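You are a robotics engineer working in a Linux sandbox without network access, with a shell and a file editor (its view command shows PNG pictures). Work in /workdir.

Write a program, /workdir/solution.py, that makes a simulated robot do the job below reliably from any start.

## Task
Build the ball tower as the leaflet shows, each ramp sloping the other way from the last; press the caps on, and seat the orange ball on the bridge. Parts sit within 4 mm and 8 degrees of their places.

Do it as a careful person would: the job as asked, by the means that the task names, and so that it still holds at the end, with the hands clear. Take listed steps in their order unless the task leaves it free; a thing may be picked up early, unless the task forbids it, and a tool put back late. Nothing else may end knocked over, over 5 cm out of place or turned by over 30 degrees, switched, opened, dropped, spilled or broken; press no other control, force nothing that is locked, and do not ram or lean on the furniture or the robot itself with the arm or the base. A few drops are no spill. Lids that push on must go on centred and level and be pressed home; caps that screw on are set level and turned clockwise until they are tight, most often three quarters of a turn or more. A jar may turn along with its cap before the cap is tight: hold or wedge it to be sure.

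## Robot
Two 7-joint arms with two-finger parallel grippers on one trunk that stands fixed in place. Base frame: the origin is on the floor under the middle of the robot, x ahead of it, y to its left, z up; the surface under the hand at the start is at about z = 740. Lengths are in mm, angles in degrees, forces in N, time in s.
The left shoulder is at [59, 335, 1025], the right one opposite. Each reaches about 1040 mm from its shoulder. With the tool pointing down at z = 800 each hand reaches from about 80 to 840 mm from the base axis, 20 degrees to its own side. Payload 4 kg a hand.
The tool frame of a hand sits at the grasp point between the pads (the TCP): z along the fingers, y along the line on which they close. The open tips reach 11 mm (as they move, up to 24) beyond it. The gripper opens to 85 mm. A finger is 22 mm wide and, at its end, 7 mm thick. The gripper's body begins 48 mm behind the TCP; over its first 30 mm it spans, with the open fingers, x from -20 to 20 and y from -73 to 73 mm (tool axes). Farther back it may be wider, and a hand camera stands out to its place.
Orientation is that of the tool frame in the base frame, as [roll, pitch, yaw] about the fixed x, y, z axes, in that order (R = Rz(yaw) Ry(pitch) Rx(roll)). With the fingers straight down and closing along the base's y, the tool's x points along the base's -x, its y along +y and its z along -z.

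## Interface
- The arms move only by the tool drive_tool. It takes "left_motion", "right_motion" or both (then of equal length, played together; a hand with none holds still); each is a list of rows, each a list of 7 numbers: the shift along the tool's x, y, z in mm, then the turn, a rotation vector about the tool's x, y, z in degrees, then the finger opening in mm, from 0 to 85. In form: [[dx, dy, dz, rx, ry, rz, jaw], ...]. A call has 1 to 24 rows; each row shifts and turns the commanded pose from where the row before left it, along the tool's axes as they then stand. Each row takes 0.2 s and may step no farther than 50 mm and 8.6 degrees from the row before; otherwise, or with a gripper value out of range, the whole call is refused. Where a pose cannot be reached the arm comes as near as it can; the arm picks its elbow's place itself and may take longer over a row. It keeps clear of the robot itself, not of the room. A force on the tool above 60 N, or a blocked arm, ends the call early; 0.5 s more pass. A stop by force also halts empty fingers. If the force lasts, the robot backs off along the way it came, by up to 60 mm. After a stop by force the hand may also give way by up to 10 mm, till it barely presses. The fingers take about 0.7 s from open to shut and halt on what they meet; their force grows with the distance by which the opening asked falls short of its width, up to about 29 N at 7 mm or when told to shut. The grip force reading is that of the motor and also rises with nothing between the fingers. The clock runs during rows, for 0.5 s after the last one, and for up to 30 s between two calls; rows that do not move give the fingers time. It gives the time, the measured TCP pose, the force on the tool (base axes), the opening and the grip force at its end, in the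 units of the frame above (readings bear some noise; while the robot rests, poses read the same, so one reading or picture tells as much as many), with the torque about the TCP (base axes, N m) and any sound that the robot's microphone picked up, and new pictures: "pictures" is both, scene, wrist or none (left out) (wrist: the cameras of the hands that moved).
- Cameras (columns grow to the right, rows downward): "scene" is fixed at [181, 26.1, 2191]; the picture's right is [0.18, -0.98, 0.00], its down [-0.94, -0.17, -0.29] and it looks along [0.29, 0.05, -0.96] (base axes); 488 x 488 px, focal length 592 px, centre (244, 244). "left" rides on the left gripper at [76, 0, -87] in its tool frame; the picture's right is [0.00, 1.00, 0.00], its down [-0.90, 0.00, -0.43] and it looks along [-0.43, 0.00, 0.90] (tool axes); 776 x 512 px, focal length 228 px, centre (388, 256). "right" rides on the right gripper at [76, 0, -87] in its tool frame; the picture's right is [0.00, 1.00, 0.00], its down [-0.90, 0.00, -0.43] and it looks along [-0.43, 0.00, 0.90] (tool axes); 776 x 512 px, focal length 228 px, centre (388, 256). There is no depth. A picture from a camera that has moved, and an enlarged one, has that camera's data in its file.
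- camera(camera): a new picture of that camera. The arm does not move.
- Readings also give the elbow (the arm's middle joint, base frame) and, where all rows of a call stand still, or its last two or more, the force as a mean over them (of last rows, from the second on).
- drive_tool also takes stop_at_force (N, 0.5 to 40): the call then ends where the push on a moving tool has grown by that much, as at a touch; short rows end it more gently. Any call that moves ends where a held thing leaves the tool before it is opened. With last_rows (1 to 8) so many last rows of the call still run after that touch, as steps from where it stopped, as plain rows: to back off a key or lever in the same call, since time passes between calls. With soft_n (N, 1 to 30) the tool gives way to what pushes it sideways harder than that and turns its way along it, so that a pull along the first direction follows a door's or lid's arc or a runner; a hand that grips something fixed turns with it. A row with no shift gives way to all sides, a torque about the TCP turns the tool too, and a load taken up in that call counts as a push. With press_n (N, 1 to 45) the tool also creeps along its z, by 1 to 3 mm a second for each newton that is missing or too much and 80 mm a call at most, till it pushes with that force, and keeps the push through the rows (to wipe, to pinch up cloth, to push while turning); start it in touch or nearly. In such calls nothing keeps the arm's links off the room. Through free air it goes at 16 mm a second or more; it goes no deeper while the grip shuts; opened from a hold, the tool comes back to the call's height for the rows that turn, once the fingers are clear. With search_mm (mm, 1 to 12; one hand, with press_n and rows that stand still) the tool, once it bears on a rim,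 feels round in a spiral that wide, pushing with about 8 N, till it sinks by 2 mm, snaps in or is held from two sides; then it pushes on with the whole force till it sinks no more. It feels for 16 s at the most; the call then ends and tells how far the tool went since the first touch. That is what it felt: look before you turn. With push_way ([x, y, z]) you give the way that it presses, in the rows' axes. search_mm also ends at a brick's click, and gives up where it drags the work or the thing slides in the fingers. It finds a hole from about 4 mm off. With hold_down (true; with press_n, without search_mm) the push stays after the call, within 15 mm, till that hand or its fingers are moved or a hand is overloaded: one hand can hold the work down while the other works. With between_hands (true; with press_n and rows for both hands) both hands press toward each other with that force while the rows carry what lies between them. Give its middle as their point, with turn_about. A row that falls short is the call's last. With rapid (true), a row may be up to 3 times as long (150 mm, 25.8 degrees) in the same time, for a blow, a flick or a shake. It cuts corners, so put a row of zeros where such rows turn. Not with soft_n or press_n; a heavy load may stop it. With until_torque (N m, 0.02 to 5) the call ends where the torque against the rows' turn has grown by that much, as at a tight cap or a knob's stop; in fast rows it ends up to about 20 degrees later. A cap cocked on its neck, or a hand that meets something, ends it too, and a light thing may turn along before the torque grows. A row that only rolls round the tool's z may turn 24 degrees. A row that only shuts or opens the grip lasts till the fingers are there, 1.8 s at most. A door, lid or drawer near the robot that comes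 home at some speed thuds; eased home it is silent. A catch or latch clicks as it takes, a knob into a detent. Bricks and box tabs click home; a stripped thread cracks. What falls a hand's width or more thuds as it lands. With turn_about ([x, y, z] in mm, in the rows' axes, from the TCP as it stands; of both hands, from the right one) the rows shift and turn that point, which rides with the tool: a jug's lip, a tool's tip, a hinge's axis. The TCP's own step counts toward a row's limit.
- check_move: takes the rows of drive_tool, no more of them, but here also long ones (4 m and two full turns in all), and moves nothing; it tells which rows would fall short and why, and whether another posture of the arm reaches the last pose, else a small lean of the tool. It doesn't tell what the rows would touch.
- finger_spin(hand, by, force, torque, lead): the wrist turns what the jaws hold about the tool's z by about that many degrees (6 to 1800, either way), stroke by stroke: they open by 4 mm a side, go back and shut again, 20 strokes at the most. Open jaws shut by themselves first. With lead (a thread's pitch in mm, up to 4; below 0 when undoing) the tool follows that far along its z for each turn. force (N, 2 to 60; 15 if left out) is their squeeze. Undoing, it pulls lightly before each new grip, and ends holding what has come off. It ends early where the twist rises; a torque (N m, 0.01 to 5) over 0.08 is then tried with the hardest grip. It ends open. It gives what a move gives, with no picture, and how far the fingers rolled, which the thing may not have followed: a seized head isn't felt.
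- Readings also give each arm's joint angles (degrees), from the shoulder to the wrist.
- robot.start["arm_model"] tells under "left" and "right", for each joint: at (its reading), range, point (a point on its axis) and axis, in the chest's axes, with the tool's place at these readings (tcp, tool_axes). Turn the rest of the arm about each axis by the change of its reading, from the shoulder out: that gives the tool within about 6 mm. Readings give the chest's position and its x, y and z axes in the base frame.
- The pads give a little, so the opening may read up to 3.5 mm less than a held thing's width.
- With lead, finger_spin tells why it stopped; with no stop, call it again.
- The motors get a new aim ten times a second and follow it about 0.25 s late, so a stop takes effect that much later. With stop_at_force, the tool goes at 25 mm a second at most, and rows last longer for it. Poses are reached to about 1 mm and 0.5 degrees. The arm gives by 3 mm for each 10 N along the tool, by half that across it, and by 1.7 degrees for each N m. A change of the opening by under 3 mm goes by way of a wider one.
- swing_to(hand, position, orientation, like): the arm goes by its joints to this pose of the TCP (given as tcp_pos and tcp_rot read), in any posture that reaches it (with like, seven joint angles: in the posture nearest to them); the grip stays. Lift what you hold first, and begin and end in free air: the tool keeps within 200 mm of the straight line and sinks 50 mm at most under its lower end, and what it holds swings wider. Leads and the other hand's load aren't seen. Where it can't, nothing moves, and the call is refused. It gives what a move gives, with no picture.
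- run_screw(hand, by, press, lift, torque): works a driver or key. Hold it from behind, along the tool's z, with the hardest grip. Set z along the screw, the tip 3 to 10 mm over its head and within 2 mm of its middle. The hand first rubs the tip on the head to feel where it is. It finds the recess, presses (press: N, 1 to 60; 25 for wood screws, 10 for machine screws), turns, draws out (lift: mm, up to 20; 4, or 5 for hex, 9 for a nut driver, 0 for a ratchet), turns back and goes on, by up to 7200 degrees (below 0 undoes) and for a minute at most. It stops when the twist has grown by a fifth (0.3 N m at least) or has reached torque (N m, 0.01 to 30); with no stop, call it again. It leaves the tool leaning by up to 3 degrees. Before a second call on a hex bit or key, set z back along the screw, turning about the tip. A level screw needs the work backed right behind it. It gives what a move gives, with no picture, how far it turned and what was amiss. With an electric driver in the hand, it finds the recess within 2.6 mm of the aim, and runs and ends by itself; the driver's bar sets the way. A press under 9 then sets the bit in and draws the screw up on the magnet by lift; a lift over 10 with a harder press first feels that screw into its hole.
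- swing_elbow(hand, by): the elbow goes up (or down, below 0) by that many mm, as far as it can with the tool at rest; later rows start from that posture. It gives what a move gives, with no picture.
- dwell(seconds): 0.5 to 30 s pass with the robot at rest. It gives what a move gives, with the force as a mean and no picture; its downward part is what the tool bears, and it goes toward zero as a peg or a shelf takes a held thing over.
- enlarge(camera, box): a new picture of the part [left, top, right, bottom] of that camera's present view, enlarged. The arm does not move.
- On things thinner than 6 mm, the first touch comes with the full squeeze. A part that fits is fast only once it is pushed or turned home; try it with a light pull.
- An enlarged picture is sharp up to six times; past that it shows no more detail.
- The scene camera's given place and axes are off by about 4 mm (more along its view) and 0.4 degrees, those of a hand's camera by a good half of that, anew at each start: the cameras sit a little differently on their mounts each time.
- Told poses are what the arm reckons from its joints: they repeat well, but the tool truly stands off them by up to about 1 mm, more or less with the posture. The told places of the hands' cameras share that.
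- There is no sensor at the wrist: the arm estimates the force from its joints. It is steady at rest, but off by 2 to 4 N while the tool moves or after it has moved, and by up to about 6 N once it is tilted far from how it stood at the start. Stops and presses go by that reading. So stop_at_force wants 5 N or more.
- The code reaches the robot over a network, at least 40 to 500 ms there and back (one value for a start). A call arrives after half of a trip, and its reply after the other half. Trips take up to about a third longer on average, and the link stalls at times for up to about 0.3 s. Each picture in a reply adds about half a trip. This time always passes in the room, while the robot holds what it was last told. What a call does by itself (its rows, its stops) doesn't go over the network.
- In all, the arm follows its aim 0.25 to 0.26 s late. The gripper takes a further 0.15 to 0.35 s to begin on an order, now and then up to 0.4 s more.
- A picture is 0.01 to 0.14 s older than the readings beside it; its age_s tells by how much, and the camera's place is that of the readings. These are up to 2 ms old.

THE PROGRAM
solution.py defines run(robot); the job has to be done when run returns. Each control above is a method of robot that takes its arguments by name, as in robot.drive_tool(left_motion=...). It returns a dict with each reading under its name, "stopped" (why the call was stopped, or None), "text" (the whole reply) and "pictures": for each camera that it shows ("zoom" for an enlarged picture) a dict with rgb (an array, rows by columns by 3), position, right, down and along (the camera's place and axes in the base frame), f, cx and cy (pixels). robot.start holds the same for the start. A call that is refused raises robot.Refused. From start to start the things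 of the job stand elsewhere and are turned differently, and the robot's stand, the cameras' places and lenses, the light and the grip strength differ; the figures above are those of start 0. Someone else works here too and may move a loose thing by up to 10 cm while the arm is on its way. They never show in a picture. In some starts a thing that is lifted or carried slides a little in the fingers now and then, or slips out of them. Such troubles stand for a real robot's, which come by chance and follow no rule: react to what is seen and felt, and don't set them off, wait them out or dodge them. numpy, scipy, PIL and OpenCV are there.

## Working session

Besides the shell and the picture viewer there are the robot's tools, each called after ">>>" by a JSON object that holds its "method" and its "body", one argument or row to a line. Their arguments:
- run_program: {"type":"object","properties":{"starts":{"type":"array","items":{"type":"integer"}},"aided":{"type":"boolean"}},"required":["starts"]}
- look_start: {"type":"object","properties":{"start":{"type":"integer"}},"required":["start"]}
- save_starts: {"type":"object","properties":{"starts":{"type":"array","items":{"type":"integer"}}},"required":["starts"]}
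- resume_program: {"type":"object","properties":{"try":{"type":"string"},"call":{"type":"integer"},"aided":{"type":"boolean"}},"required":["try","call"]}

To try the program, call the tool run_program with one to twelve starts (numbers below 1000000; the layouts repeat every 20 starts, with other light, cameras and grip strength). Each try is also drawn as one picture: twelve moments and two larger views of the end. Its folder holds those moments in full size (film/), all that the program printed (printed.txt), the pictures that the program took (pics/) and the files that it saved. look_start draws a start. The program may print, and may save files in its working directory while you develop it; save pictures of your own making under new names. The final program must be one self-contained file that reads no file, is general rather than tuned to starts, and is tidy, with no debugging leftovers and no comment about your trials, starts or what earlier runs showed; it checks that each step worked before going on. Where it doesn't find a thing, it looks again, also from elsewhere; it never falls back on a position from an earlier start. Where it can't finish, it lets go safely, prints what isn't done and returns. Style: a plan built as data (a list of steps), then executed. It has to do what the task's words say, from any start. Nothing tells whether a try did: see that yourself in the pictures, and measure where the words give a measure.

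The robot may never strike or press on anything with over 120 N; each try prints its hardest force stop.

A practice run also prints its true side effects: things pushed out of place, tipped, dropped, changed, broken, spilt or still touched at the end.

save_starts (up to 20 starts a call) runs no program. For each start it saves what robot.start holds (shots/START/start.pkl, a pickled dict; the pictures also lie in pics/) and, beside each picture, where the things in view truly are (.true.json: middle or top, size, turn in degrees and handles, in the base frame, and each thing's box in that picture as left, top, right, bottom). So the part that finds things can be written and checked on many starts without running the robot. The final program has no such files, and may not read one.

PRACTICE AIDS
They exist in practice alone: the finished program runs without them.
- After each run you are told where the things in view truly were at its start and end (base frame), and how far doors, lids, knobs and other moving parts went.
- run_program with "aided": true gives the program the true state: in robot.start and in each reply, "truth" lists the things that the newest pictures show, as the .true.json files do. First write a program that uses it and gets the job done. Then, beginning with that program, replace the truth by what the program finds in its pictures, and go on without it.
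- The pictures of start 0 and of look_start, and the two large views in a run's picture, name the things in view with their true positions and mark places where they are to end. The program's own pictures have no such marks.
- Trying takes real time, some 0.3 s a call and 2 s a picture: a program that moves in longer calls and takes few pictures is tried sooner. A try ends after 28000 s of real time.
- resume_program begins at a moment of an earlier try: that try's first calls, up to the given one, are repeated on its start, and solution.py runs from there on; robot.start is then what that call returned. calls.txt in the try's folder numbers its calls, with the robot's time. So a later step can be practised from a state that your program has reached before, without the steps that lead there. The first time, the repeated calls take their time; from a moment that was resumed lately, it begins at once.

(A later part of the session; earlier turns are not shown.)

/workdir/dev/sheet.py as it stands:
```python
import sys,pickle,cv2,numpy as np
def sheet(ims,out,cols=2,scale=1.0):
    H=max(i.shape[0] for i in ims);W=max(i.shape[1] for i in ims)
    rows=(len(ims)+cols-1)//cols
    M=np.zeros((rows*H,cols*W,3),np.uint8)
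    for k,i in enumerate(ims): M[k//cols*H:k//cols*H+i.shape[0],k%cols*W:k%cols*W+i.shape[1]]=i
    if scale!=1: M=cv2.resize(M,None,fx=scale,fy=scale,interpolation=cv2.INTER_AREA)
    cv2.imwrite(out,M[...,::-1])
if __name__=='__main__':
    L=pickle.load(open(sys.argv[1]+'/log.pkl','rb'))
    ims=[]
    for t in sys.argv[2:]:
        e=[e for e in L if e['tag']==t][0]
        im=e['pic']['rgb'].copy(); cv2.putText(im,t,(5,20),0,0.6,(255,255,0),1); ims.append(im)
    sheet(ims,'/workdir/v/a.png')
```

```bash
cd /workdir && cat src/60_arm.py src/70_plan.py src/75_grasp.py
```

```text
# ---------------------------------------------------------------- arms

JOINT_MARGINS = (4, 6, 4, 10, 4, 4, 3)
UPPER_ARM, FOREARM = 420.8, 314.4


class Trouble(Exception):
    """Something went otherwise than planned; the step looks again and starts over."""


def aimed(position, yaw, tilt=0.0):
    """A tool pose with the fingers down, the camera toward yaw, and the tips swung that way by tilt."""
    return upright(*position, yaw) @ turn("x", 180) @ turn("y", tilt)


def bearing_of(tool):
    """The tool's yaw, pitch and roll, all zero with the fingers down and the camera ahead."""
    return Rotation.from_matrix(tool[:3, :3] * (1, -1, -1)).as_euler("ZYX", degrees=True)


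def between(a, b, stride=45.0, long_way=False):
    """The poses that lead from a to b, one row apart; long_way turns the other way round."""
    first = bearing_of(a)
    change = wrap(bearing_of(b) - first)
    if long_way:
        change[0] -= np.copysign(360, change[0])
    way = b[:3, 3] - a[:3, 3]
    count = int(max(norm(way) / stride, np.abs(change).sum() / 8.0)) + 1
    shares = np.arange(1, count + 1)[:, None] / count
    rotations = Rotation.from_euler("ZYX", first + shares * change, degrees=True).as_matrix() * (1, -1, -1)
    return [pose(position, rotation) for position, rotation in zip(a[:3, 3] + shares * way, rotations)]


class Arm:
    """One arm: its kinematics, its readings, and the pose that it was last told."""

    def __init__(self, robot, hand):
        self.robot, self.hand = robot, hand
        self.side = 1 if hand == "left" else -1
        model = robot.start["arm_model"][hand]
        chest = pose(robot.start["chest position"], np.transpose(robot.start["chest axes"]))
        self.rest = np.array(model["at"])
        self.limits = np.array(model["range"]) + np.outer(JOINT_MARGINS, (1, -1))
        self.pivots = apply(chest, model["point"])
        self.axes = np.array(model["axis"]) @ chest[:3, :3].T
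        self.rest_tool = chest @ pose(model["tcp"], np.transpose(model["tool_axes"]))
        self.shoulder = self.pivots[1]
        self.snaps = 0
        self.read(robot.start)
        self.aim = self.tool.copy()
        self.jaw = 85.0
        self.mount = MOUNT
        self.table_tint = table_tint(Picture(robot.start["pictures"][hand], MOUNT, self.width))
        self.first_picture = Picture(robot.start["pictures"][hand], MOUNT, self.width, self.table_tint)

    def read(self, reply):
        def value(name):
            return np.array(reply[f"{self.hand}_{name}"], float)

        self.tool = pose(value("tcp_pos"), Rotation.from_euler("xyz", value("tcp_rot"), degrees=True).as_matrix())
        self.joints = value("joint angles")
        self.force = value("contact_force")
        self.width = float(value("grip_width"))
        self.snaps += "snap" in reply["text"]

    def chain(self, joints):
        """The tool's pose and the joints' pivots and axes at these joint angles."""
        turns = Rotation.from_rotvec(self.axes * (joints - self.rest)[:, None], degrees=True).as_matrix()
        rotation, offset = np.eye(3), np.zeros(3)
        pivots, axes = np.empty((7, 3)), np.empty((7, 3))
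        for i in range(7):
            pivots[i] = rotation @ self.pivots[i] + offset
            axes[i] = rotation @ self.axes[i]
            rotation = rotation @ turns[i]
            offset = pivots[i] - rotation @ self.pivots[i]
        return pose(offset, rotation) @ self.rest_tool, pivots, axes

    def links(self, joints):
        """Shoulder, elbow and wrist at these joint angles."""
        return self.chain(joints)[1][1::2]

    def elbow_up(self, tool):
        """Shoulder, elbow and wrist for a tool pose with the elbow at its highest, or None out of easy reach."""
        wrist = apply(tool, WRIST)
        span = norm(wrist - self.shoulder)
        if not 310 < span < 716 or wrist[0] < 200:
            return None
        way = (wrist - self.shoulder) / span
        lift = UP - way[2] * way
        along = (span ** 2 + UPPER_ARM ** 2 - FOREARM ** 2) / (2 * span)
        return np.array([self.shoulder, self.shoulder + along * way
                         + np.sqrt(UPPER_ARM ** 2 - along ** 2) * lift / norm(lift), wrist])

    def postures(self, joints, path):
        """The joint angles and the shoulder, elbow and wrist along a path, or None if it is out of reach."""
        result = []
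        tool, pivots, axes = self.chain(joints)
        for goal in path:
            for _ in range(5):
                error = np.r_[(goal[:3, 3] - tool[:3, 3]) / 300,
                              Rotation.from_matrix(goal[:3, :3] @ tool[:3, :3].T).as_rotvec()]
                if norm(error) < 0.006:
                    break
                jacobian = np.vstack([np.cross(axes, tool[:3, 3] - pivots).T / 300, axes.T])
                joints = joints + np.degrees(
                    jacobian.T @ np.linalg.solve(jacobian @ jacobian.T + 1e-3 * np.eye(6), error))
                tool, pivots, axes = self.chain(joints)
            else:
                return None
            if np.any(joints < self.limits[:, 0]) or np.any(joints > self.limits[:, 1]):
                return None
            result.append((joints, pivots[1::2]))
        return result

    def drive(self, path, **options):
        """Follows a path and tells why it stopped early, if it did."""
        for first in range(0, len(path), 24):
            poses = [self.aim] + path[first:first + 24]
            rows = [[*map(float, step_of(inverse(a) @ b)), self.jaw] for a, b in zip(poses, poses[1:])]
            reply = self.robot.drive_tool(**{f"{self.hand}_motion": rows}, **options)
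            self.read(reply)
            if reply["stopped"] or "out of reach" in reply["text"]:
                fine = [p for a, b in zip(poses, poses[1:]) for p in between(a, b, 0.25)]
                self.aim = min(fine, key=lambda p: norm(step_of(inverse(p) @ self.tool)))
                if norm(step_of(inverse(self.aim) @ self.tool)) > 2.0:
                    self.aim = self.tool.copy()
                return reply["stopped"] or "out of reach"
            self.aim = poses[-1]
        return None

    def move(self, path):
        """Follows a path through free air."""
        stopped = self.drive(path + path[-1:])
        if stopped:
            raise Trouble(f"the {self.hand} arm stopped: {stopped}")
        lag = step_of(inverse(self.aim) @ self.tool)
        self.aim = self.aim @ nudge(lag * (1.0 if norm(lag) > 2.5 else 0.1))

    def path_through(self, stops, stride):
        return [tool for a, b in zip([self.aim, *stops], stops) for tool in between(a, b, stride)]

    def go(self, *stops):
        self.move(self.path_through(stops, 20))

    def feel(self, *stops, force):
        """Goes slowly through some poses and tells whether something stopped the hand."""
        return self.drive(self.path_through(stops, 5), stop_at_force=force) is not None

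    def press(self, force):
        """Pushes straight down with a force for a second."""
        self.drive([self.aim] * 5, press_n=force, push_way=[float(share) for share in -self.aim[2, :3]])
        self.aim = self.tool.copy()

    def grip(self, jaw):
        self.jaw = float(min(jaw, 85))
        self.drive([self.aim])
        self.drive([self.aim] * 2)

    def raise_elbow(self):
        highest = self.elbow_up(self.tool)
        sag = 0 if highest is None else highest[1, 2] - self.links(self.joints)[1, 2]
        if sag > 15:
            self.read(self.robot.swing_elbow(hand=self.hand, by=float(sag + 10)))

    def box_around(self, points, margin):
        """The part of the camera's view that holds some points and a margin of pixels."""
        local = apply(inverse(self.tool @ self.mount), points)
        whole = self.first_picture
        pixels = whole.centre + whole.focal * local[:, :2] / local[:, 2:].clip(20)
        low, high = (pixels.min(0) - margin).clip(0, (700, 380)), (pixels.max(0) + margin).clip(60, (776, 400))
        size = whole.size * np.max(((high - low) / whole.size).clip(0.2, 0.8))
        corner = ((low + high - size) / 2).clip(0, whole.size - size)
        return np.r_[corner, corner + size]

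    def look(self, box):
        reply = self.robot.enlarge(camera=self.hand, box=[int(round(edge)) for edge in box])
        return Picture(reply["pictures"]["zoom"], self.mount, self.width, self.table_tint)


# ---------------------------------------------------------------- keeping clear

class Obstacles:
    """Things to keep clear of, given as (pose, slab) pairs."""

    def __init__(self, placed):
        self.rotations = np.array([where[:3, :3] for where, _ in placed])
        self.centres = np.array([apply(where, box[:3]) for where, box in placed])
        self.sizes = np.array([box[3:] for _, box in placed])

    def _distances(self, points, which):
        local = np.abs((points - self.centres[which, None]) @ self.rotations[which]) - self.sizes[which, None, :3]
        flat = norm(local[..., :2].clip(0)) + local[..., :2].max(-1).clip(max=0) - self.sizes[which, None, 3]
        return np.hypot(flat.clip(0), local[..., 2].clip(0)) + np.maximum(flat, local[..., 2]).clip(max=0)

    def gaps(self, *groups):
        """The gap from each obstacle to groups of balls, as far as it is under 30 mm."""
        gaps = np.full(len(self.sizes), 30.0)
        for balls in groups:
            middle = balls[:, :3].mean(0)
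            reach = (norm(balls[:, :3] - middle) + balls[:, 3]).max()
            near = self._distances(middle, slice(None))[:, 0] < reach + 30
            gaps[near] = np.minimum(gaps[near], (self._distances(balls[:, :3], near) - balls[:, 3]).min(1))
        return gaps


def placed_balls(where, balls):
    return np.c_[apply(where, balls[:, :3]), balls[:, 3]]


def arm_balls(tool, links):
    """The hand and the arm behind it, as groups of balls."""
    shoulder, elbow, wrist = links
    limbs = np.vstack([np.linspace(shoulder, elbow, 7)[2:], np.linspace(elbow, wrist, 7)[1:]])
    return placed_balls(tool, HAND_BALLS), np.c_[limbs, np.full(len(limbs), 55)]


def robot_balls(tool, links, opening, load=None):
    """Fingers, hand, arm and load (a part whose pose is in the tool's frame), as groups of balls."""
    groups = [placed_balls(tool, finger_skin(round(opening))), *arm_balls(tool, links)]
    if load:
        groups.append(np.c_[apply(tool @ load.pose, load.kind.skin), np.ones(len(load.kind.skin))])
    return groups


class Room:
    """The table with the walls and the furniture around it, and the leaflet on it."""

    def __init__(self, far, right, left):
        self.far, self.right, self.left = far, right, left
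        self.middle = (left + right) / 2
        self.ground = level_grid(np.arange(210, far - 15, CELL), np.arange(right + 15, left - 15, CELL))
        self.leaflet = None

    def obstacles(self, parts, other_arm=()):
        bounds = [slab((-500, 2000), (-2000, 2000), (0, TABLE)),
                  slab((-500, 2000), (self.left - 12, 2000), (0, 2500)),
                  slab((self.far - 12, 2000), (-2000, 2000), (0, 2500)),
                  slab((620, 2000), (-2000, self.right - 10), (0, TABLE + 280)),
                  slab((-500, 2000), (-2000, self.right), (0, TABLE + 30))]
        bounds += [drum(x, y, (z - radius, z + radius), radius + 25) for x, y, z, radius in other_arm]
        if self.leaflet:
            parts = [*parts, self.leaflet]
        else:
            bounds.append(slab((740, 1100), (self.right, self.left), (TABLE, TABLE + 330)))
        return Obstacles([(pose(), box) for box in bounds] + [(part.pose, box) for part in parts for box in part.kind.bulk])


def pulled_in(arm, tool):
    """The pose, drawn level toward the shoulder as far as the arm's reach asks."""
    way = apply(tool, WRIST) - arm.shoulder
    excess = max(1 - np.sqrt(max(700 ** 2 - way[2] ** 2, 1)) / norm(way[:2]), 0)
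    return shift(*-excess * way[:2]) @ tool


def route(arm, start, joints, goal, obstacles, opening, load=None):
    """The lowest clear path between two poses with the joint angles at its end, or None."""
    def at_height(tool, z):
        return pulled_in(arm, shift(z=max(z - tool[2, 3], 0)) @ tool)

    def drawn_back(tool):
        way = (apply(tool, WRIST) - arm.shoulder)[:2]
        return shift(*way * (min(400 / norm(way), 1) - 1)) @ tool

    def path_through(stops, long_way):
        legs = list(zip([start] + stops, stops + [goal]))
        turning = np.argmax([norm(a[:3, :3] - b[:3, :3]).sum() for a, b in legs])
        return [tool for index, (a, b) in enumerate(legs)
                for tool in between(a, b, long_way=long_way and index == turning) + [b]]

    high = max(start[2, 3], goal[2, 3])
    choices = [[]]
    for z in [high] + list(np.arange(high + 30, 1190, 45)):
        lifted = [at_height(start, z), at_height(goal, z)]
        choices += [lifted, [lifted[0], drawn_back(lifted[0]), drawn_back(lifted[1]), lifted[1]]]
    ends = [obstacles.gaps(*robot_balls(tool, links, opening, load))
            for tool, links in ((start, arm.links(joints)), (goal, [apply(goal, WRIST)] * 3))]
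    for stops, long_way in itertools.product(choices, (False, True)):
        path = path_through(stops, long_way)
        postures = arm.postures(joints, path)
        if postures and all(is_clear(tool, links, obstacles, opening, load, (start, goal), ends)
                            for tool, (_, links) in zip(path, postures)):
            return path, postures[-1][0]
    return None


def is_clear(tool, links, obstacles, opening, load, ends, gaps_at_ends):
    """Whether a pose of a route has room enough; near the route's ends, as much as they have will do."""
    wanted = np.full(len(obstacles.sizes), 18.0)
    for end, gaps in zip(ends, gaps_at_ends):
        wanted = np.minimum(wanted, gaps - 1 + 0.1 * max(norm(tool[:3, 3] - end[:3, 3]) - 60, 0))
    return bool(np.all(obstacles.gaps(*robot_balls(tool, links, opening, load)) >= wanted))


# ---------------------------------------------------------------- choosing a grasp

TILTS = (0, 15, 30, 45, -15)
LIFT = 50.0


@dataclass
class Move:
    """How an arm takes a part and how it sets it down."""
    cost: float
    arm: Arm
    part: Part
    grasp: np.ndarray  # the tool's pose in the part's frame
    width: float
    goal: np.ndarray   # the part's pose as it is let go
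    opening: float
    release: float


def pinch(width, floor, tilt):
    """The tool's pose for pinching an upright line, with the fingertips' lowest corner at a height."""
    sine, cosine = np.sin(np.radians(tilt)), np.cos(np.radians(tilt))
    corner, tip = np.copysign(11, tilt), fingertip(width)
    ahead = corner * (cosine - max(1 - abs(tilt) / 45, 0)) - tip * sine
    return aimed((ahead, 0, floor + corner * sine + tip * cosine), 0, tilt)


def upright_grasps(kind):
    """Each way to hold a standing part: its cost, the width, and the poses that differ only by a turn."""
    for (rank, (x, floor)), tilt in itertools.product(enumerate(kind.holds), TILTS):
        cost, tool = rank + abs(tilt) / 15 + (tilt < 0), pinch(kind.width, floor, tilt)
        if kind.round:
            yield cost, kind.width, [turn("z", yaw) @ shift(x) @ tool for yaw in range(0, 360, 15)]
        else:
            yield from ((cost, kind.width, [upright(x, 0, 0, yaw) @ tool]) for yaw in (0, 180))


def fallen_grasps(part):
    """Like upright_grasps, for a part that lies on its side or on its head."""
    def grasp(cost, width, point, yaw, floor, tilt):
        frame = upright(*apply(part.pose, point), part.heading + yaw)
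        return cost + abs(tilt) / 30 + (tilt < 0), width, [inverse(part.pose) @ frame @ pinch(width, floor, tilt)]

    kind, lying = part.kind, abs(lean_of(part.pose) - 90) < 25
    for yaw, tilt in itertools.product((0, 180), TILTS):
        if kind.round:
            yield grasp(0, kind.width, (0, 0, kind.bulk[0][2] - 2), yaw, 2.5 - kind.width / 2, tilt)
            if lying:
                yield grasp(2, kind.height, (0, 0, kind.height / 2), yaw + 90, -5, tilt)
        elif abs(part.pose[2, 1]) > 0.7:
            yield grasp(0, np.ptp(kind.waist), (0, 0, np.mean(kind.waist)), yaw, kind.width / 2 - 10, tilt)
        else:
            yield grasp(0, kind.width, (0, 0, np.mean(kind.waist)), yaw, -2, tilt)
    for yaw, tilt in itertools.product((0, 180), (50, 40, -40) * kind.round):
        yield grasp(0, kind.width, (0, 0, 18 if lying else 8), yaw, 2.5 - kind.width / 2, tilt)


def raised(tool, height):
    return shift(z=height) @ tool


def overlook(tool, height=LIFT):
    """A pose above and behind a grasp, from which the camera sees what the fingers would hold."""
    yaw, pitch, _ = bearing_of(tool)
    return shift(*apply(turn("z", yaw), (-20 + 0.6 * min(pitch, 0), 0, height))) @ tool


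def seat_view(arm, tool, kind, height):
    """A pose near a seat from which the camera sees both the part in the fingers and its seat."""
    if kind.round:
        return overlook(tool, height)
    aside = tool[:2, 1] * np.sign(tool[:3, 1] @ (arm.shoulder - tool[:3, 3]))
    return shift(*38 * aside, height) @ tool


def strain(arm, tool):
    """How awkward a pose of the tool is for an arm; infinite out of its easy reach."""
    links = arm.elbow_up(tool)
    if links is None or tool[2, 2] > -0.5:
        return np.inf
    shoulder, elbow, wrist = links
    bend = np.degrees(np.arccos(np.clip(tool[:3, 2] @ (wrist - elbow) / FOREARM, -1, 1)))
    twist = wrap(bearing_of(tool)[0] - np.degrees(np.arctan2(*(wrist - shoulder)[1::-1])))
    excess = np.array([(norm(wrist - shoulder) - 650) / 45, (35 - bend) / 12, (bend - 92) / 10, abs(twist) / 110])
    return float(np.sum(excess.clip(0) ** 2))


def station(arm, tool, width, obstacles):
    """The cost of lowering the open fingers to a pose, and the opening that suits it."""
    poses = [tool, raised(tool, 15), raised(tool, LIFT), overlook(tool)]
    cost = max(strain(arm, poses[0]), strain(arm, poses[2]), strain(arm, poses[3]))
    if cost > 6:
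        return np.inf, width
    hand = np.min([obstacles.gaps(*arm_balls(at, arm.elbow_up(at))) for at in poses])
    if hand < 3:
        return np.inf, width
    choices = []
    for opening in np.rint(width + np.array([16, 9, 5])):
        gaps = np.min([obstacles.gaps(placed_balls(at, finger_skin(opening))) for at in poses], axis=0)
        choices.append((np.sum((6 - gaps).clip(0) ** 2) / 9 if gaps.min() > -1 else np.inf, opening))
        if np.sort(gaps)[1] > 6:
            break
    tightness, opening = min(choices)
    return cost + tightness + (max(15 - hand, 0) / 6) ** 2, opening


def moves(arm, parts, seat, obstacles):
    """The ways for an arm to bring one of some standing parts of a kind, or one fallen part, to a seat."""
    def best_stations(tools):
        costs = [(*station(arm, tool, width, obstacles), index) for index, tool in enumerate(tools)]
        return [(cost, opening, tools[index]) for cost, opening, index in sorted(costs)[:4] if cost < np.inf]

    kind = parts[0].kind
    for cost, width, grasps in fallen_grasps(parts[0]) if parts[0].fallen else upright_grasps(kind):
        starts = [(part, *start) for part in parts for start in best_stations([part.pose @ grasp for grasp in grasps])]
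        if not starts:
            continue
        drop = max(TABLE + 2 - apply(seat @ grasps[0], finger_skin(round(width + 6))[:, :3])[:, 2].min(), 0)
        ends = best_stations([upright(*seat[:3, 3] + drop * UP, yaw) @ shift(*-seat[:3, 3]) @ seat @ grasps[0]
                              for yaw in (range(0, 360, 15) if kind.round and lean_of(seat) < 30 else [0])])
        for (part, first, opening, start), (last, release, end) in itertools.product(starts, ends):
            grasp = inverse(part.pose) @ start
            way = norm(step_of(inverse(start) @ end)[3:])
            yield Move(cost + first + last + drop + way / 200, arm, part, grasp, width, end @ inverse(grasp), opening, release)
```

```bash
cd /workdir && cat src/80_steps.py src/85_site.py
```

```text
# ---------------------------------------------------------------- the plan

@dataclass(eq=False)
class Step:
    """One part to be set on the tower, with its seat given on the base."""
    number: int  # on the leaflet
    kind: Kind
    seat: np.ndarray
    on: tuple = ()               # the steps whose parts show where the seat truly is
    swerve: tuple = (0, 0, 0)    # keeps the part off a neighbour on its way down
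    hover: float = 30.0          # how high over the seat the part comes in
    press: bool = False


def leaflet_steps():
    """The leaflet's steps. Each ramp has its tall end over the low end of the one above."""
    def on_peg(end, height):
        return PEG_ROW @ shift(end * PEG_SPAN, 0, height)

    base = Step(1, BASE, pose())
    steps = [base, Step(2, CATCH, GUIDES @ shift(60.1), (base,)),
             Step(2, RUNOUT, GUIDES @ upright(-29.95, 0, 0, 180), (base,), swerve=(1.3, 0, 0))]
    beam = base
    pillars = [Step(3, YELLOW, on_peg(end, 0), (base,), hover=44) for end in (-1, 1)]
    for level, tall_end in enumerate((1, -1, 1, -1)):
        height = 38 + 44 * level
        beam = Step(4 + 2 * level, RAMP, PEG_ROW @ upright(0, 0, height, 90 - 90 * tall_end), (beam, *pillars))
        steps += [*pillars, beam]
        pillars = [Step(5 + 2 * level, BLUE, on_peg(-tall_end, height + 14), (beam,)),
                   Step(5 + 2 * level, RED, on_peg(tall_end, height + 28), (beam,))]
    bridge = Step(12, BRIDGE, PEG_ROW @ shift(z=214), (beam, *pillars))
    caps = [Step(13, CAP, on_peg(end, 228), (bridge,), press=True) for end in (-1, 1)]
    return [*steps, *pillars, bridge, *caps, Step(14, BALL, bridge.seat @ shift(45, 0, 14.3), (bridge,))]


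PLAN = leaflet_steps()


# ---------------------------------------------------------------- the site

class Site:
    """What lies where, and how the arms get about in it and look at it."""

    def __init__(self, robot):
        self.arms = [Arm(robot, hand) for hand in HANDS]
        self.room = Room(*find_table(*(arm.first_picture for arm in self.arms)))
        self.base = None
        self.loose = []
        self.done = []

    def standing(self, steps):
        return [Part(step.kind, self.base.pose @ step.seat) for step in steps]

    def things(self, but=None):
        return [part for part in self.standing(self.done) + self.loose if part is not but]

    def missing(self, kind):
        return KIT[kind] - sum(part.kind is kind for part in self.things())

    def other(self, arm):
        return self.arms[arm is self.arms[0]]

    def home(self, arm):
        return aimed((370, min(self.room.left - 125, 480) if arm.side > 0 else -480, 1110), 0)

    def is_home(self, arm):
        return norm(step_of(inverse(arm.aim) @ self.home(arm))) < 5

    def obstacles(self, arm, parts):
        """What an arm has to keep clear of while the other one is at home."""
        other = self.other(arm)
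        return self.room.obstacles(parts, np.vstack(arm_balls(self.home(other), other.elbow_up(self.home(other)))))

    def travel(self, arm, goal, load=None):
        """Takes a hand to a pose by a clear way."""
        other = self.other(arm)
        obstacles = self.room.obstacles(self.things(), np.vstack(arm_balls(other.tool, other.links(other.joints))))
        found = route(arm, arm.aim, arm.joints, goal, obstacles, arm.width if load else arm.jaw, load)
        if not found:
            raise Trouble(f"the {arm.hand} arm finds no clear way")
        arm.move(found[0])

    def park(self, arm):
        if not self.is_home(arm):
            self.travel(arm, self.home(arm))
            arm.raise_elbow()

    def pictures_from(self, arm, poses, box=WHOLE_VIEW, points=None):
        """Pictures from those of the poses that the arm can get to, each raised until the hand has room."""
        self.park(self.other(arm))
        arm.jaw, pictures = 85.0, []
        obstacles = self.obstacles(arm, self.things())
        for tool in poses:
            heights = (pulled_in(arm, raised(tool, z)) for z in np.arange(0, 1140 - tool[2, 3], 30))
            roomy = (at for at in heights if arm.elbow_up(at) is not None
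                     and obstacles.gaps(*robot_balls(at, arm.elbow_up(at), arm.jaw)).min() > 18)
            try:
                self.travel(arm, next(roomy))
            except (Trouble, StopIteration):
                trace('skip view', tool[:3, 3])
                continue
            arm.raise_elbow()
            pictures.append(arm.look(box if points is None else arm.box_around(points, 20)))
        return pictures

    def overview(self, arm, x=580):
        poses = [aimed((x, self.room.middle + arm.side * y, 1100), -90 * arm.side) for y in (426, 246, 56)]
        return self.pictures_from(arm, poses, WIDE_VIEW)

    def close_ups(self, place, radius):
        """Enlarged pictures of a place from three sides."""
        arm = min(self.arms, key=lambda arm: norm(place - arm.shoulder))
        heading = np.degrees(np.arctan2(*(place - arm.shoulder)[1::-1]))
        poses = [aimed(place + (130 + radius) * UP, heading + yaw) for yaw in (-90, 0, 90)]
        return self.pictures_from(arm, poses, points=place + circle(radius + 10, 8))

    def calibrate(self, arm):
        heading = np.degrees(np.arctan2(*(self.base.middle - arm.shoulder)[1::-1]))
        poses = [aimed(self.base.middle + 115 * UP, heading + arm.side * yaw, tilt) @ shift(-30)
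                 for yaw, tilt in ((-110, 0), (-40, 20), (40, 20), (110, 0))]
        pictures = self.pictures_from(arm, poses)
        arm.mount, self.base.pose, error = calibrated(pictures, self.base)
        trace('calib', arm.hand, len(pictures), step_of(inverse(MOUNT) @ arm.mount), self.base.pose[:3, 3], yaw_of(self.base.pose), error)

    def get_to_know(self):
        """Finds the leaflet and the base, calibrates the cameras on the base and then finds the parts."""
        self.park(self.arms[1])
        views = {arm: self.overview(arm) for arm in self.arms}
        pictures = sum(views.values(), [])
        self.room.leaflet, = find(pictures, self.room.ground, LEAFLET, 1, [], 0.45)
        self.base, = find(pictures, self.room.ground, BASE, 1, [self.room.leaflet], 0.45)
        self.done = PLAN[:1]
        for arm in self.arms[::-1]:
            self.calibrate(arm)
            for picture in views[arm]:
                picture.camera = picture.tool @ arm.mount
        self.room.leaflet = refit(pictures, self.room.leaflet, 8)[0]
        self.take_stock(pictures)

    def take_stock(self, pictures):
        """Finds the loose parts: first those that stand on the table, then, from close by, any others."""
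        self.loose = []
        for kind in KIT:
            if self.missing(kind):
                known = self.things() + [self.room.leaflet]
                self.loose += find(pictures, self.room.ground, kind, self.missing(kind), known, 0.68)
        for kind in KIT:
            if self.missing(kind) and kind is not RING:
                self.track_down(pictures, kind)
        trace('stock', len(self.loose), len(self.done))

    def track_down(self, pictures, kind):
        places = hints(pictures, self.room.ground, kind, self.things() + [self.room.leaflet])
        for place, yaw in places[:self.missing(kind) + 2]:
            close_ups = self.close_ups(place, kind.radius)
            part, score = recognise(close_ups, kind, place, yaw, self.things())
            for picture in close_ups:
                trace('  recognise', kind.name, part.middle, round(part.heading), round(lean_of(part.pose)), '%.2f' % score, picture=picture, parts=[part])
            trace('  dump', dump=(close_ups, self, kind.name, place, yaw))
            if score > 0.65 and not any(other.kind is kind and norm(other.middle - part.middle) < 12 for other in self.things()):
                self.loose.append(part)
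                if not self.missing(kind):
                    return

    def audit(self, pictures):
        """Finds the base anew, and takes the steps whose parts are no longer in place as not done."""
        tower = self.standing(self.done)
        (self.base,), score = fit(pictures, tower[:1], (6, 6, 0, 0, 0, 2), tower[1:])
        trace('audit base', self.base.pose[:3, 3], '%.2f' % score)
        if score < 0.5:
            self.base = (find(pictures, self.room.ground, BASE, 1, [self.room.leaflet], 0.3) or [self.base])[0]
        for step in self.done[:0:-1]:
            if not any(step in above.on for above in self.done):
                part, = self.standing([step])
                others = self.standing(done for done in self.done if done is not step)
                score = fit(pictures, [part], (3, 3, 1, 0, 0, 1), others)[1]
                trace('audit', step.number, step.kind.name, '%.2f' % score)
                if score < 0.5:
                    self.done.remove(step)

    def look_again(self, x=580):
        pictures = sum((self.overview(arm, x) for arm in sorted(self.arms, key=self.is_home)), [])
        trace('dump', dump=(pictures, self))
        self.audit(pictures)
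        self.take_stock(pictures)
        for picture in pictures:
            trace('view', picture=picture, parts=self.things())

    def free_spots(self, kind):
        """Places on the table with room all round a part, those between the arms first."""
        crowd, tower = self.room.obstacles(self.things()), self.room.obstacles(self.standing(PLAN[3:]))
        places = corners(np.arange(310, 700, 35), np.arange(self.room.right + 100, self.room.left - 100, 35), [TABLE])
        for place in sorted(places, key=lambda place: norm(place[:2] - (430, self.room.middle / 2))):
            for yaw in (0,) if kind.round else (90, -90, 0, 180):
                points = apply(upright(*place, yaw), kind.skin)
                balls = np.c_[points, np.full(len(points), 15)]
                if (points[:, 0].min() > 240 and crowd.gaps(balls)[1:].min() > 25
                        and tower.gaps(balls + (0, 0, 0, 60))[1:].min() > 20):
                    yield upright(*place, yaw)
```

```bash
cd /workdir && cat src/90_build.py; cat dev/trace.py dev/lib.py
```

```text
# ---------------------------------------------------------------- building

class Builder(Site):
    """Carries out the steps, checks each, and puts right what goes wrong."""

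    sure = 0.75  # the share of a part's edges that a close look has to show

    def choose(self, parts, seat, things, hover=30):
        """The easiest way among some things to bring one of the parts to a seat, or None."""
        options = [move for arm in self.arms for move in moves(arm, parts, seat, self.obstacles(arm, things))]
        options.sort(key=lambda move: move.cost)
        return next((move for move in options[:6] + options[6:60:5] if self.is_feasible(move, things, hover)), None)

    def is_feasible(self, move, things, hover):
        arm, kind = move.arm, move.part.kind
        start, end = move.part.pose @ move.grasp, move.goal @ move.grasp
        there = route(arm, arm.aim, arm.joints, overlook(start), self.obstacles(arm, things), move.opening)
        lifted = there and arm.postures(there[1], [raised(start, LIFT), start, raised(start, LIFT)])
        across = lifted and route(arm, raised(start, LIFT), lifted[-1][0], seat_view(arm, end, kind, hover),
                                  self.obstacles(arm, [thing for thing in things if thing is not move.part]),
                                  move.width, Part(kind, inverse(move.grasp)))
        return bool(across and arm.postures(across[1], [raised(end, 15), end, raised(end, LIFT), overlook(end)]))

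    def stays_handy(self, part):
        """Whether a part can be taken from where it stands even for the last step that needs its kind."""
        last = [step for step in PLAN if step.kind is part.kind][-1]
        return bool(self.choose([part], self.base.pose @ last.seat, self.standing(PLAN[:PLAN.index(last)]) + [part]))

    # ------------------------------------------------------------ moving one part

    def pick(self, move):
        """Looks closely at the part, takes it and lifts it; gives the part as it sits in the tool's frame."""
        arm, part = move.arm, move.part
        self.park(self.other(arm))
        arm.jaw = float(move.opening)
        self.travel(arm, overlook(part.pose @ move.grasp))
        picture = arm.look(arm.box_around(part.skin, 25))
        seen, score = refit([picture], part, 8 if not part.fallen else 4, self.things(but=part))
        trace('pick', part.kind.name, seen.pose[:3, 3] - part.pose[:3, 3], 'match %.2f' % score, picture=picture, parts=[seen])
        if score < self.sure:
            raise Trouble(f"the {part.kind.name} is not where it was")
        part.pose = seen.pose
        tool = part.pose @ move.grasp
        arm.go(raised(tool, LIFT))
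        if arm.feel(tool, force=9) and arm.tool[2, 3] > tool[2, 3] + 2:
            raise Trouble(f"the fingers met something on the way down to the {part.kind.name}")
        arm.grip(0)
        trace('width', arm.width)
        if not -4.5 < arm.width - move.width < 3:
            raise Trouble(f"the fingers missed the {part.kind.name}")
        self.loose.remove(part)
        held = Part(part.kind, inverse(arm.tool) @ part.pose)
        arm.go(raised(tool, LIFT))
        return held

    def measure_held(self, picture, held):
        """The part in the fingers where a picture shows it. Mostly it has kept its place or slid straight down."""
        part = Part(held.kind, picture.tool @ held.pose)
        frame = upright(*apply(picture.tool, (0, 0, 15)), bearing_of(picture.tool)[0])
        (kept,), score = fit([picture], [part], (0.7, 0.7, 5, 0.4, 1.5, 0.5), (), frame)
        for drop in (0, 12, 24):
            if score < 0.85:
                slid, _ = fit([picture], [Part(part.kind, raised(part.pose, -drop))], (8, 0.7, 8, 0.4, 10, 0.5), (), frame)
                (slid,), slid_score = fit([picture], slid, (3, 0.7, 3, 0.4, 3, 0.5), (), frame)
                if slid_score > score + 0.07:
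                    kept, score = slid, slid_score
        trace('held', step_of(inverse(frame) @ kept.pose @ inverse(part.pose) @ frame), '%.2f' % score, dump=(picture, held) if score < 0.8 else None)
        if score < self.sure - 0.25:
            raise Trouble(f"the {held.kind.name} does not sit well in the fingers")
        return kept

    def measure_seat(self, picture, step, goal, in_hand):
        """The goal, moved along with the parts that it rests on to where a picture shows them."""
        supports = self.standing(step.on)
        others = self.standing(done for done in self.done if done not in step.on) + [in_hand]
        for reach in (5, 15):
            seen, score = fit([picture], supports, (reach, reach, 1, 0, 0, reach / 4), others, upright(*goal[:3, 3]))
            trace('seat', (seen[0].pose @ inverse(supports[0].pose) @ goal - goal)[:3, 3], '%.2f' % score, picture=picture, parts=[in_hand] + seen)
            if score > self.sure:
                return seen[0].pose @ inverse(supports[0].pose) @ goal
        raise Trouble(f"the seat of the {step.kind.name} is not where it was")

    def set_down(self, arm, held, goal, step):
        """Measures the part in the fingers and its seat, and lowers it until it sits; gives its pose there."""
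        for _ in range(4):
            self.travel(arm, seat_view(arm, goal @ inverse(held.pose), held.kind, step.hover), held)
            if arm.width < 6:
                raise Trouble(f"the {held.kind.name} has left the fingers")
            picture = arm.look(arm.box_around(np.vstack([apply(arm.tool, held.skin), apply(goal, held.kind.skin)]), 30))
            in_hand = self.measure_held(picture, held)
            held.pose = inverse(picture.tool) @ in_hand.pose
            found = self.measure_seat(picture, step, goal, in_hand) if step.on else goal
            tool = found @ inverse(held.pose)
            swerved = shift(*found[:3, :3] @ step.swerve) @ tool
            stopped = arm.feel(raised(swerved, step.hover), raised(swerved, 6), raised(tool, 6), raised(tool, -1.5), force=14)
            trace('down', stopped, step_of(inverse(tool) @ arm.tool), arm.force, arm.width)
            if arm.width < 6:
                raise Trouble(f"the {held.kind.name} has left the fingers")
            if arm.tool[2, 3] - tool[2, 3] < 2.5:
                return found
            arm.go(raised(arm.aim, 25))
        raise Trouble(f"the {held.kind.name} does not go onto its seat")

    def press_home(self, arm, move, seat, snaps):
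        """Presses a cap till it snaps: by its sides first, and else with the shut fingers on its top."""
        tool = arm.aim
        for force in (15, 20, 25):
            if arm.snaps == snaps:
                arm.press(force)
                trace('press', force, step_of(inverse(tool) @ arm.tool), arm.force, arm.snaps)
        arm.go(raised(tool, min(arm.aim[2, 3] - tool[2, 3] + 2, 1)))
        if arm.snaps == snaps:
            arm.grip(move.release)
            on_top = upright(*apply(seat, CAP.height * UP), bearing_of(tool)[0]) @ pinch(0, 0, -bearing_of(tool)[1])
            arm.go(raised(tool, 35))
            arm.grip(0)
            arm.feel(raised(on_top, 12), on_top, force=8)
            arm.press(28)
            arm.go(raised(on_top, 12))
            trace('pressed on top', arm.snaps)

    def let_go(self, arm, release):
        tool = arm.aim
        arm.grip(release)
        arm.go(tool @ shift(z=-25), overlook(tool))

    def check(self, arm, part, reach):
        """The part that was just set down as a close look shows it, if it is within some reach of its place."""
        picture = arm.look(arm.box_around(part.skin, 25))
        frame = upright(*part.middle, part.heading)
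        (seen,), score = fit([picture], [part], (reach, reach, reach, 2, 2, reach), self.things(), frame)
        off = norm(seen.skin - part.skin).max() if not part.kind.round else norm(seen.middle - part.middle)
        trace('placed', step_of(inverse(frame) @ seen.pose @ inverse(part.pose) @ frame), 'off %.1f' % off, '%.2f' % score, picture=picture, parts=[seen])
        if score < self.sure - 0.1 or off > reach:
            raise Trouble(f"the {part.kind.name} does not sit where it should")
        return seen

    def bring(self, move, step):
        """Carries a part to a step's seat; if it cannot be set there, it goes back to where it was."""
        arm = move.arm
        trace('STEP', step.number, step.kind.name, arm.hand, move.part.pose[:2, 3], 'cost %.1f' % move.cost, bearing_of(move.part.pose @ move.grasp), bearing_of(move.goal @ move.grasp), move.opening, move.release)
        held, snaps = self.pick(move), arm.snaps
        try:
            seat = self.set_down(arm, held, move.goal, step)
        except Trouble:
            arm.grip(0)
            if arm.width > 6:
                self.set_down(arm, held, move.part.pose, Step(0, held.kind, None))
            raise
        if step.press:
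            self.press_home(arm, move, seat, snaps)
        self.let_go(arm, move.release)
        return Part(held.kind, seat)

    # ------------------------------------------------------------ making room

    def shift_to(self, move):
        placed = self.bring(move, Step(0, move.part.kind, None))
        if placed.fallen and not placed.kind.round:
            self.look_again()
        else:
            rotation = turn("z", placed.heading) @ turn("y", 90 * placed.fallen)
            placed = resting(placed.kind, rotation, placed.middle)
            self.loose.append(Part(placed.kind, shift(*(self.check(move.arm, placed, 8).middle - placed.middle)[:2]) @ placed.pose))

    def better_lies(self, part, spot):
        """Poses at a spot that bring a part nearer to its use: upright, or else easier to set upright."""
        if not part.fallen or part.kind.round and lean_of(part.pose) < 115:
            yield spot
        if part.fallen and not part.kind.round:
            roll = np.degrees(np.arctan2(part.pose[2, 1], part.pose[2, 2]))
            yield resting(part.kind, spot @ turn("x", roll - np.copysign(55, roll)), spot[:3, 3]).pose

    def rearrange(self, part):
        """Moves a part to a handy place on the table, setting it upright; tells whether there was a way."""
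        spots = list(itertools.islice(self.free_spots(part.kind), 0, 60, 5))
        for spot in spots:
            for seat in self.better_lies(part, spot):
                move = self.choose([part], seat, self.things())
                if move and self.stays_handy(Part(part.kind, spot)):
                    self.shift_to(move)
                    return True
        for spot in spots if part.fallen and part.kind.round else ():
            for heading in (180, 135, -135, 90, -90):
                laid = resting(part.kind, turn("z", heading) @ turn("y", 90), spot[:3, 3])
                if self.choose([laid], spot, self.things(but=part) + [laid]):
                    move = self.choose([part], laid.pose, self.things())
                    if move:
                        self.shift_to(move)
                        return True
        return False

    def clear_around_tower(self):
        """Moves the parts that the tower would put out of reach."""
        for part in list(self.loose):
            near = np.all(np.abs(apply(inverse(self.base.pose @ PEG_ROW), part.middle)[:2]) < (330, 230))
            if near and part.kind not in (RING, CATCH, RUNOUT, YELLOW) and not part.fallen and not self.stays_handy(part):
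                self.rearrange(part)

    # ------------------------------------------------------------ the steps

    def carry_out(self, step):
        for _ in range(5):
            parts = [part for part in self.loose if part.kind is step.kind]
            if not parts:
                raise Trouble(f"no {step.kind.name} is to be seen")
            standing = [part for part in parts if not part.fallen]
            move = standing and self.choose(standing, self.base.pose @ step.seat, self.things(), step.hover)
            if move:
                seen = self.check(move.arm, self.bring(move, step), 4)
                self.done.append(step)
                if not step.kind.round:
                    seen = seen.pose @ inverse(step.seat)
                    self.base.pose = upright(*(apply(seen, step.seat[:3, 3]) - apply(turn("z", yaw_of(seen)), step.seat[:3, 3]))[:2], self.base.pose[2, 3], yaw_of(seen))
                return
            neighbours = [other for other in self.loose if other.kind not in (step.kind, RING)
                          and min(norm(other.skin[:, None] - part.skin).min() for part in parts) < 30]
            if not any(self.rearrange(part) for part in parts + neighbours):
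                break
        raise Trouble(f"no {step.kind.name} is within reach")

    def free_hands(self):
        for arm in self.arms:
            if not self.is_home(arm) and arm.aim[2, 3] < 1080:
                arm.grip(max(arm.jaw, arm.width + 8, 30))
                arm.go(pulled_in(arm, raised(arm.aim, 40)))

    def build(self):
        self.get_to_know()
        cleared, failures = False, 0
        while len(self.done) < len(PLAN) and failures < 5:
            self.sure = 0.75 - 0.05 * failures
            try:
                if failures:
                    self.free_hands()
                    self.look_again((580, 580, 470, 660, 380)[failures])
                if not cleared:
                    self.clear_around_tower()
                    cleared = True
                self.carry_out(next(step for step in PLAN if step not in self.done))
                failures = 0
            except Trouble as trouble:
                print(trouble)
                trace('TROUBLE', trouble)
                failures += 1


def run(robot):
    builder = Builder(robot)
    builder.build()
    for arm in builder.arms:
        builder.park(arm)
    print("done", len(builder.done))


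import pickle, time as _time, traceback
np.set_printoptions(precision=1, suppress=True, linewidth=200)
_LOG, _T0, _N = [], _time.time(), [0, 0]
_OUT = open('trace.txt', 'w')
def _plain(x):
    if isinstance(x, Picture): return dict(rgb=x.rgb, tool=x.tool, camera=x.camera, focal=x.focal, centre=x.centre, clear=x.clear, tint0=(x.logs[0, 0, [0, 2]] - x.logs[0, 0, 1] - x.tint[0, 0]))
    if isinstance(x, Part): return (x.kind.name, x.pose)
    if isinstance(x, Step): return PLAN.index(x) if x in PLAN else (x.kind.name, x.seat)
    if isinstance(x, Site): return dict(room=(x.room.far, x.room.right, x.room.left), leaflet=_plain(x.room.leaflet), base=_plain(x.base), loose=_plain(x.loose), done=_plain(x.done), arms=[(a.aim, a.joints, a.mount) for a in x.arms])
    if isinstance(x, (list, tuple)): return [_plain(y) for y in x]
    return x
def trace(*words, picture=None, parts=(), dump=None):
    tag = ''
    if dump is not None: pickle.dump(_plain(dump), open('d%03d.pkl' % _N[1], 'wb'))
    if picture is not None:
        _N[0] += 1; tag = '[p%d]' % _N[0]
        im = picture.rgb.copy()
        for part in parts:
            o = Outline(picture, [part], [p for p in parts if p is not part]); g = o.gaps(o.pixels)
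            for p, d in zip(o.pixels, g): cv2.circle(im, tuple(int(round(x * 16)) for x in p), 14, (0, 255, 255) if d < 1.5 else (255, 0, 0), -1, cv2.LINE_AA, 4)
        cv2.imwrite('p%03d.jpg' % _N[0], im[..., ::-1])
    print('%4d c%d' % (_time.time() - _T0, _N[1]), *words, tag, file=_OUT, flush=True)
class _Spy:
    def __init__(self, robot): self.robot, self.start = robot, robot.start
    def __getattr__(self, name):
        def call(**k):
            _N[1] += 1
            r = getattr(self.robot, name)(**k)
            if r.get('stopped') or 'heard' in r['text']: trace('  !', name, (r.get('stopped') or '')[:75], r.get('heard'))
            _LOG.append((_N[1], r.get('truth') or [], {k: v for k, v in r.items() if 'tcp' in k or 'width' in k or k == 'time'}))
            return r
        return call
_run = run
def run(robot):
    try: _run(_Spy(robot))
    except Exception: print(traceback.format_exc()[-150:]); trace(traceback.format_exc())
    pickle.dump(_LOG, open('truth.pkl', 'wb'))
import sys,pickle,glob,time
sys.path.insert(0,'/workdir/dev')
from sheet import sheet
for f in sorted(glob.glob('/workdir/src/*.py')): exec(compile(open(f).read(),f,'exec'))
trace=lambda *a,**k: print(*a) if globals().get('DEBUG') else None
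np.set_printoptions(precision=2,suppress=True,linewidth=200)
def draw(pic,parts,others=(),mask=True):
    im=pic.rgb.copy()
    if mask:
        e=cv2.morphologyEx(np.uint8(pic.clear),cv2.MORPH_GRADIENT,np.ones((2,2)))>0; im[e]=(255,0,255)
    if parts:
        o=Outline(pic,parts,others); g=o.gaps(o.pixels)
        for p,d in zip(o.pixels,g): cv2.circle(im,tuple(int(round(x*16)) for x in p),14,(0,255,255) if d<1.5 else (255,0,0),-1,cv2.LINE_AA,4)
    return im
def label(im,t): cv2.putText(im,t,(5,20),0,0.6,(255,255,0),1,cv2.LINE_AA); return im
def load(run): return pickle.load(open(glob.glob(f'/workdir/runs/{run}*/log.pkl')[0],'rb'))
def survey_pics(run): return [Picture(e['pic'],MOUNT,85,e['tint']) for e in load(run)]

import json,re
KINDS={k.name:k for k in [*KIT,BASE,LEAFLET]}
def pic_at(d,c,mount,opening):
    calls=[int(l.split()[0]) for l in open(d+'/calls.txt') if 'enlarge' in l]
    f=sorted(glob.glob(d+'/pics/*_zoom.png'),key=lambda f:int(f.split('/')[-1].split('_')[0]))[calls.index(c)]
    j=json.load(open(f[:-3]+'json')); j['rgb']=cv2.imread(f)[...,::-1]
    return Picture(j,mount,opening)
def picks(run):
    for d in sorted(glob.glob(f'/workdir/runs/{run}*')):
        M={}
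        for l in open(d+'/trace.txt'):
            m=re.search(r'calib (\w+) \d \[(.*?)\]',l)
            if m: M[m[1]]=MOUNT@nudge(np.array(m[2].split(),float))
            m=re.search(r'STEP \d+ (.*) (left|right) \[(.*?)\]',l)
            if m: kind,hand,xy=KINDS[m[1]],m[2],np.array(m[3].split(),float)
            m=re.search(r' c(\d+) pick .*\[(.*?)\] match',l)
            if m: yield d,kind,Part(kind,upright(*(xy+np.array(m[2].split(),float)[:2]),TABLE)),(int(m[1]),M[hand],39)
def unplain_pic(d):
    R=d['camera'][:3,:3]; T=d['tool']@MOUNT
    p=Picture(dict(rgb=d['rgb'],position=T[:3,3],right=T[:3,0],down=T[:3,1],along=T[:3,2],f=d['focal'],cx=d['centre'][0]+.5,cy=d['centre'][1]+.5),MOUNT,85,d['tint0'])
    p.camera=d['camera']; p.clear=d['clear']; return p
def unplain_site(d,k=0):
    class R: start=pickle.load(open(f'/workdir/shots/{k%20}/start.pkl','rb'))
    B=Builder(R); B.room=Room(*d['room']); P=lambda x: Part(KINDS[x[0]],x[1])
    B.room.leaflet=P(d['leaflet']); B.base=P(d['base']); B.loose=[P(x) for x in d['loose']]; B.done=[PLAN[i] for i in d['done']]
    for a,(aim,j,m) in zip(B.arms,d['arms']): a.aim=aim; a.tool=aim; a.joints=j; a.mount=m
    return B
```

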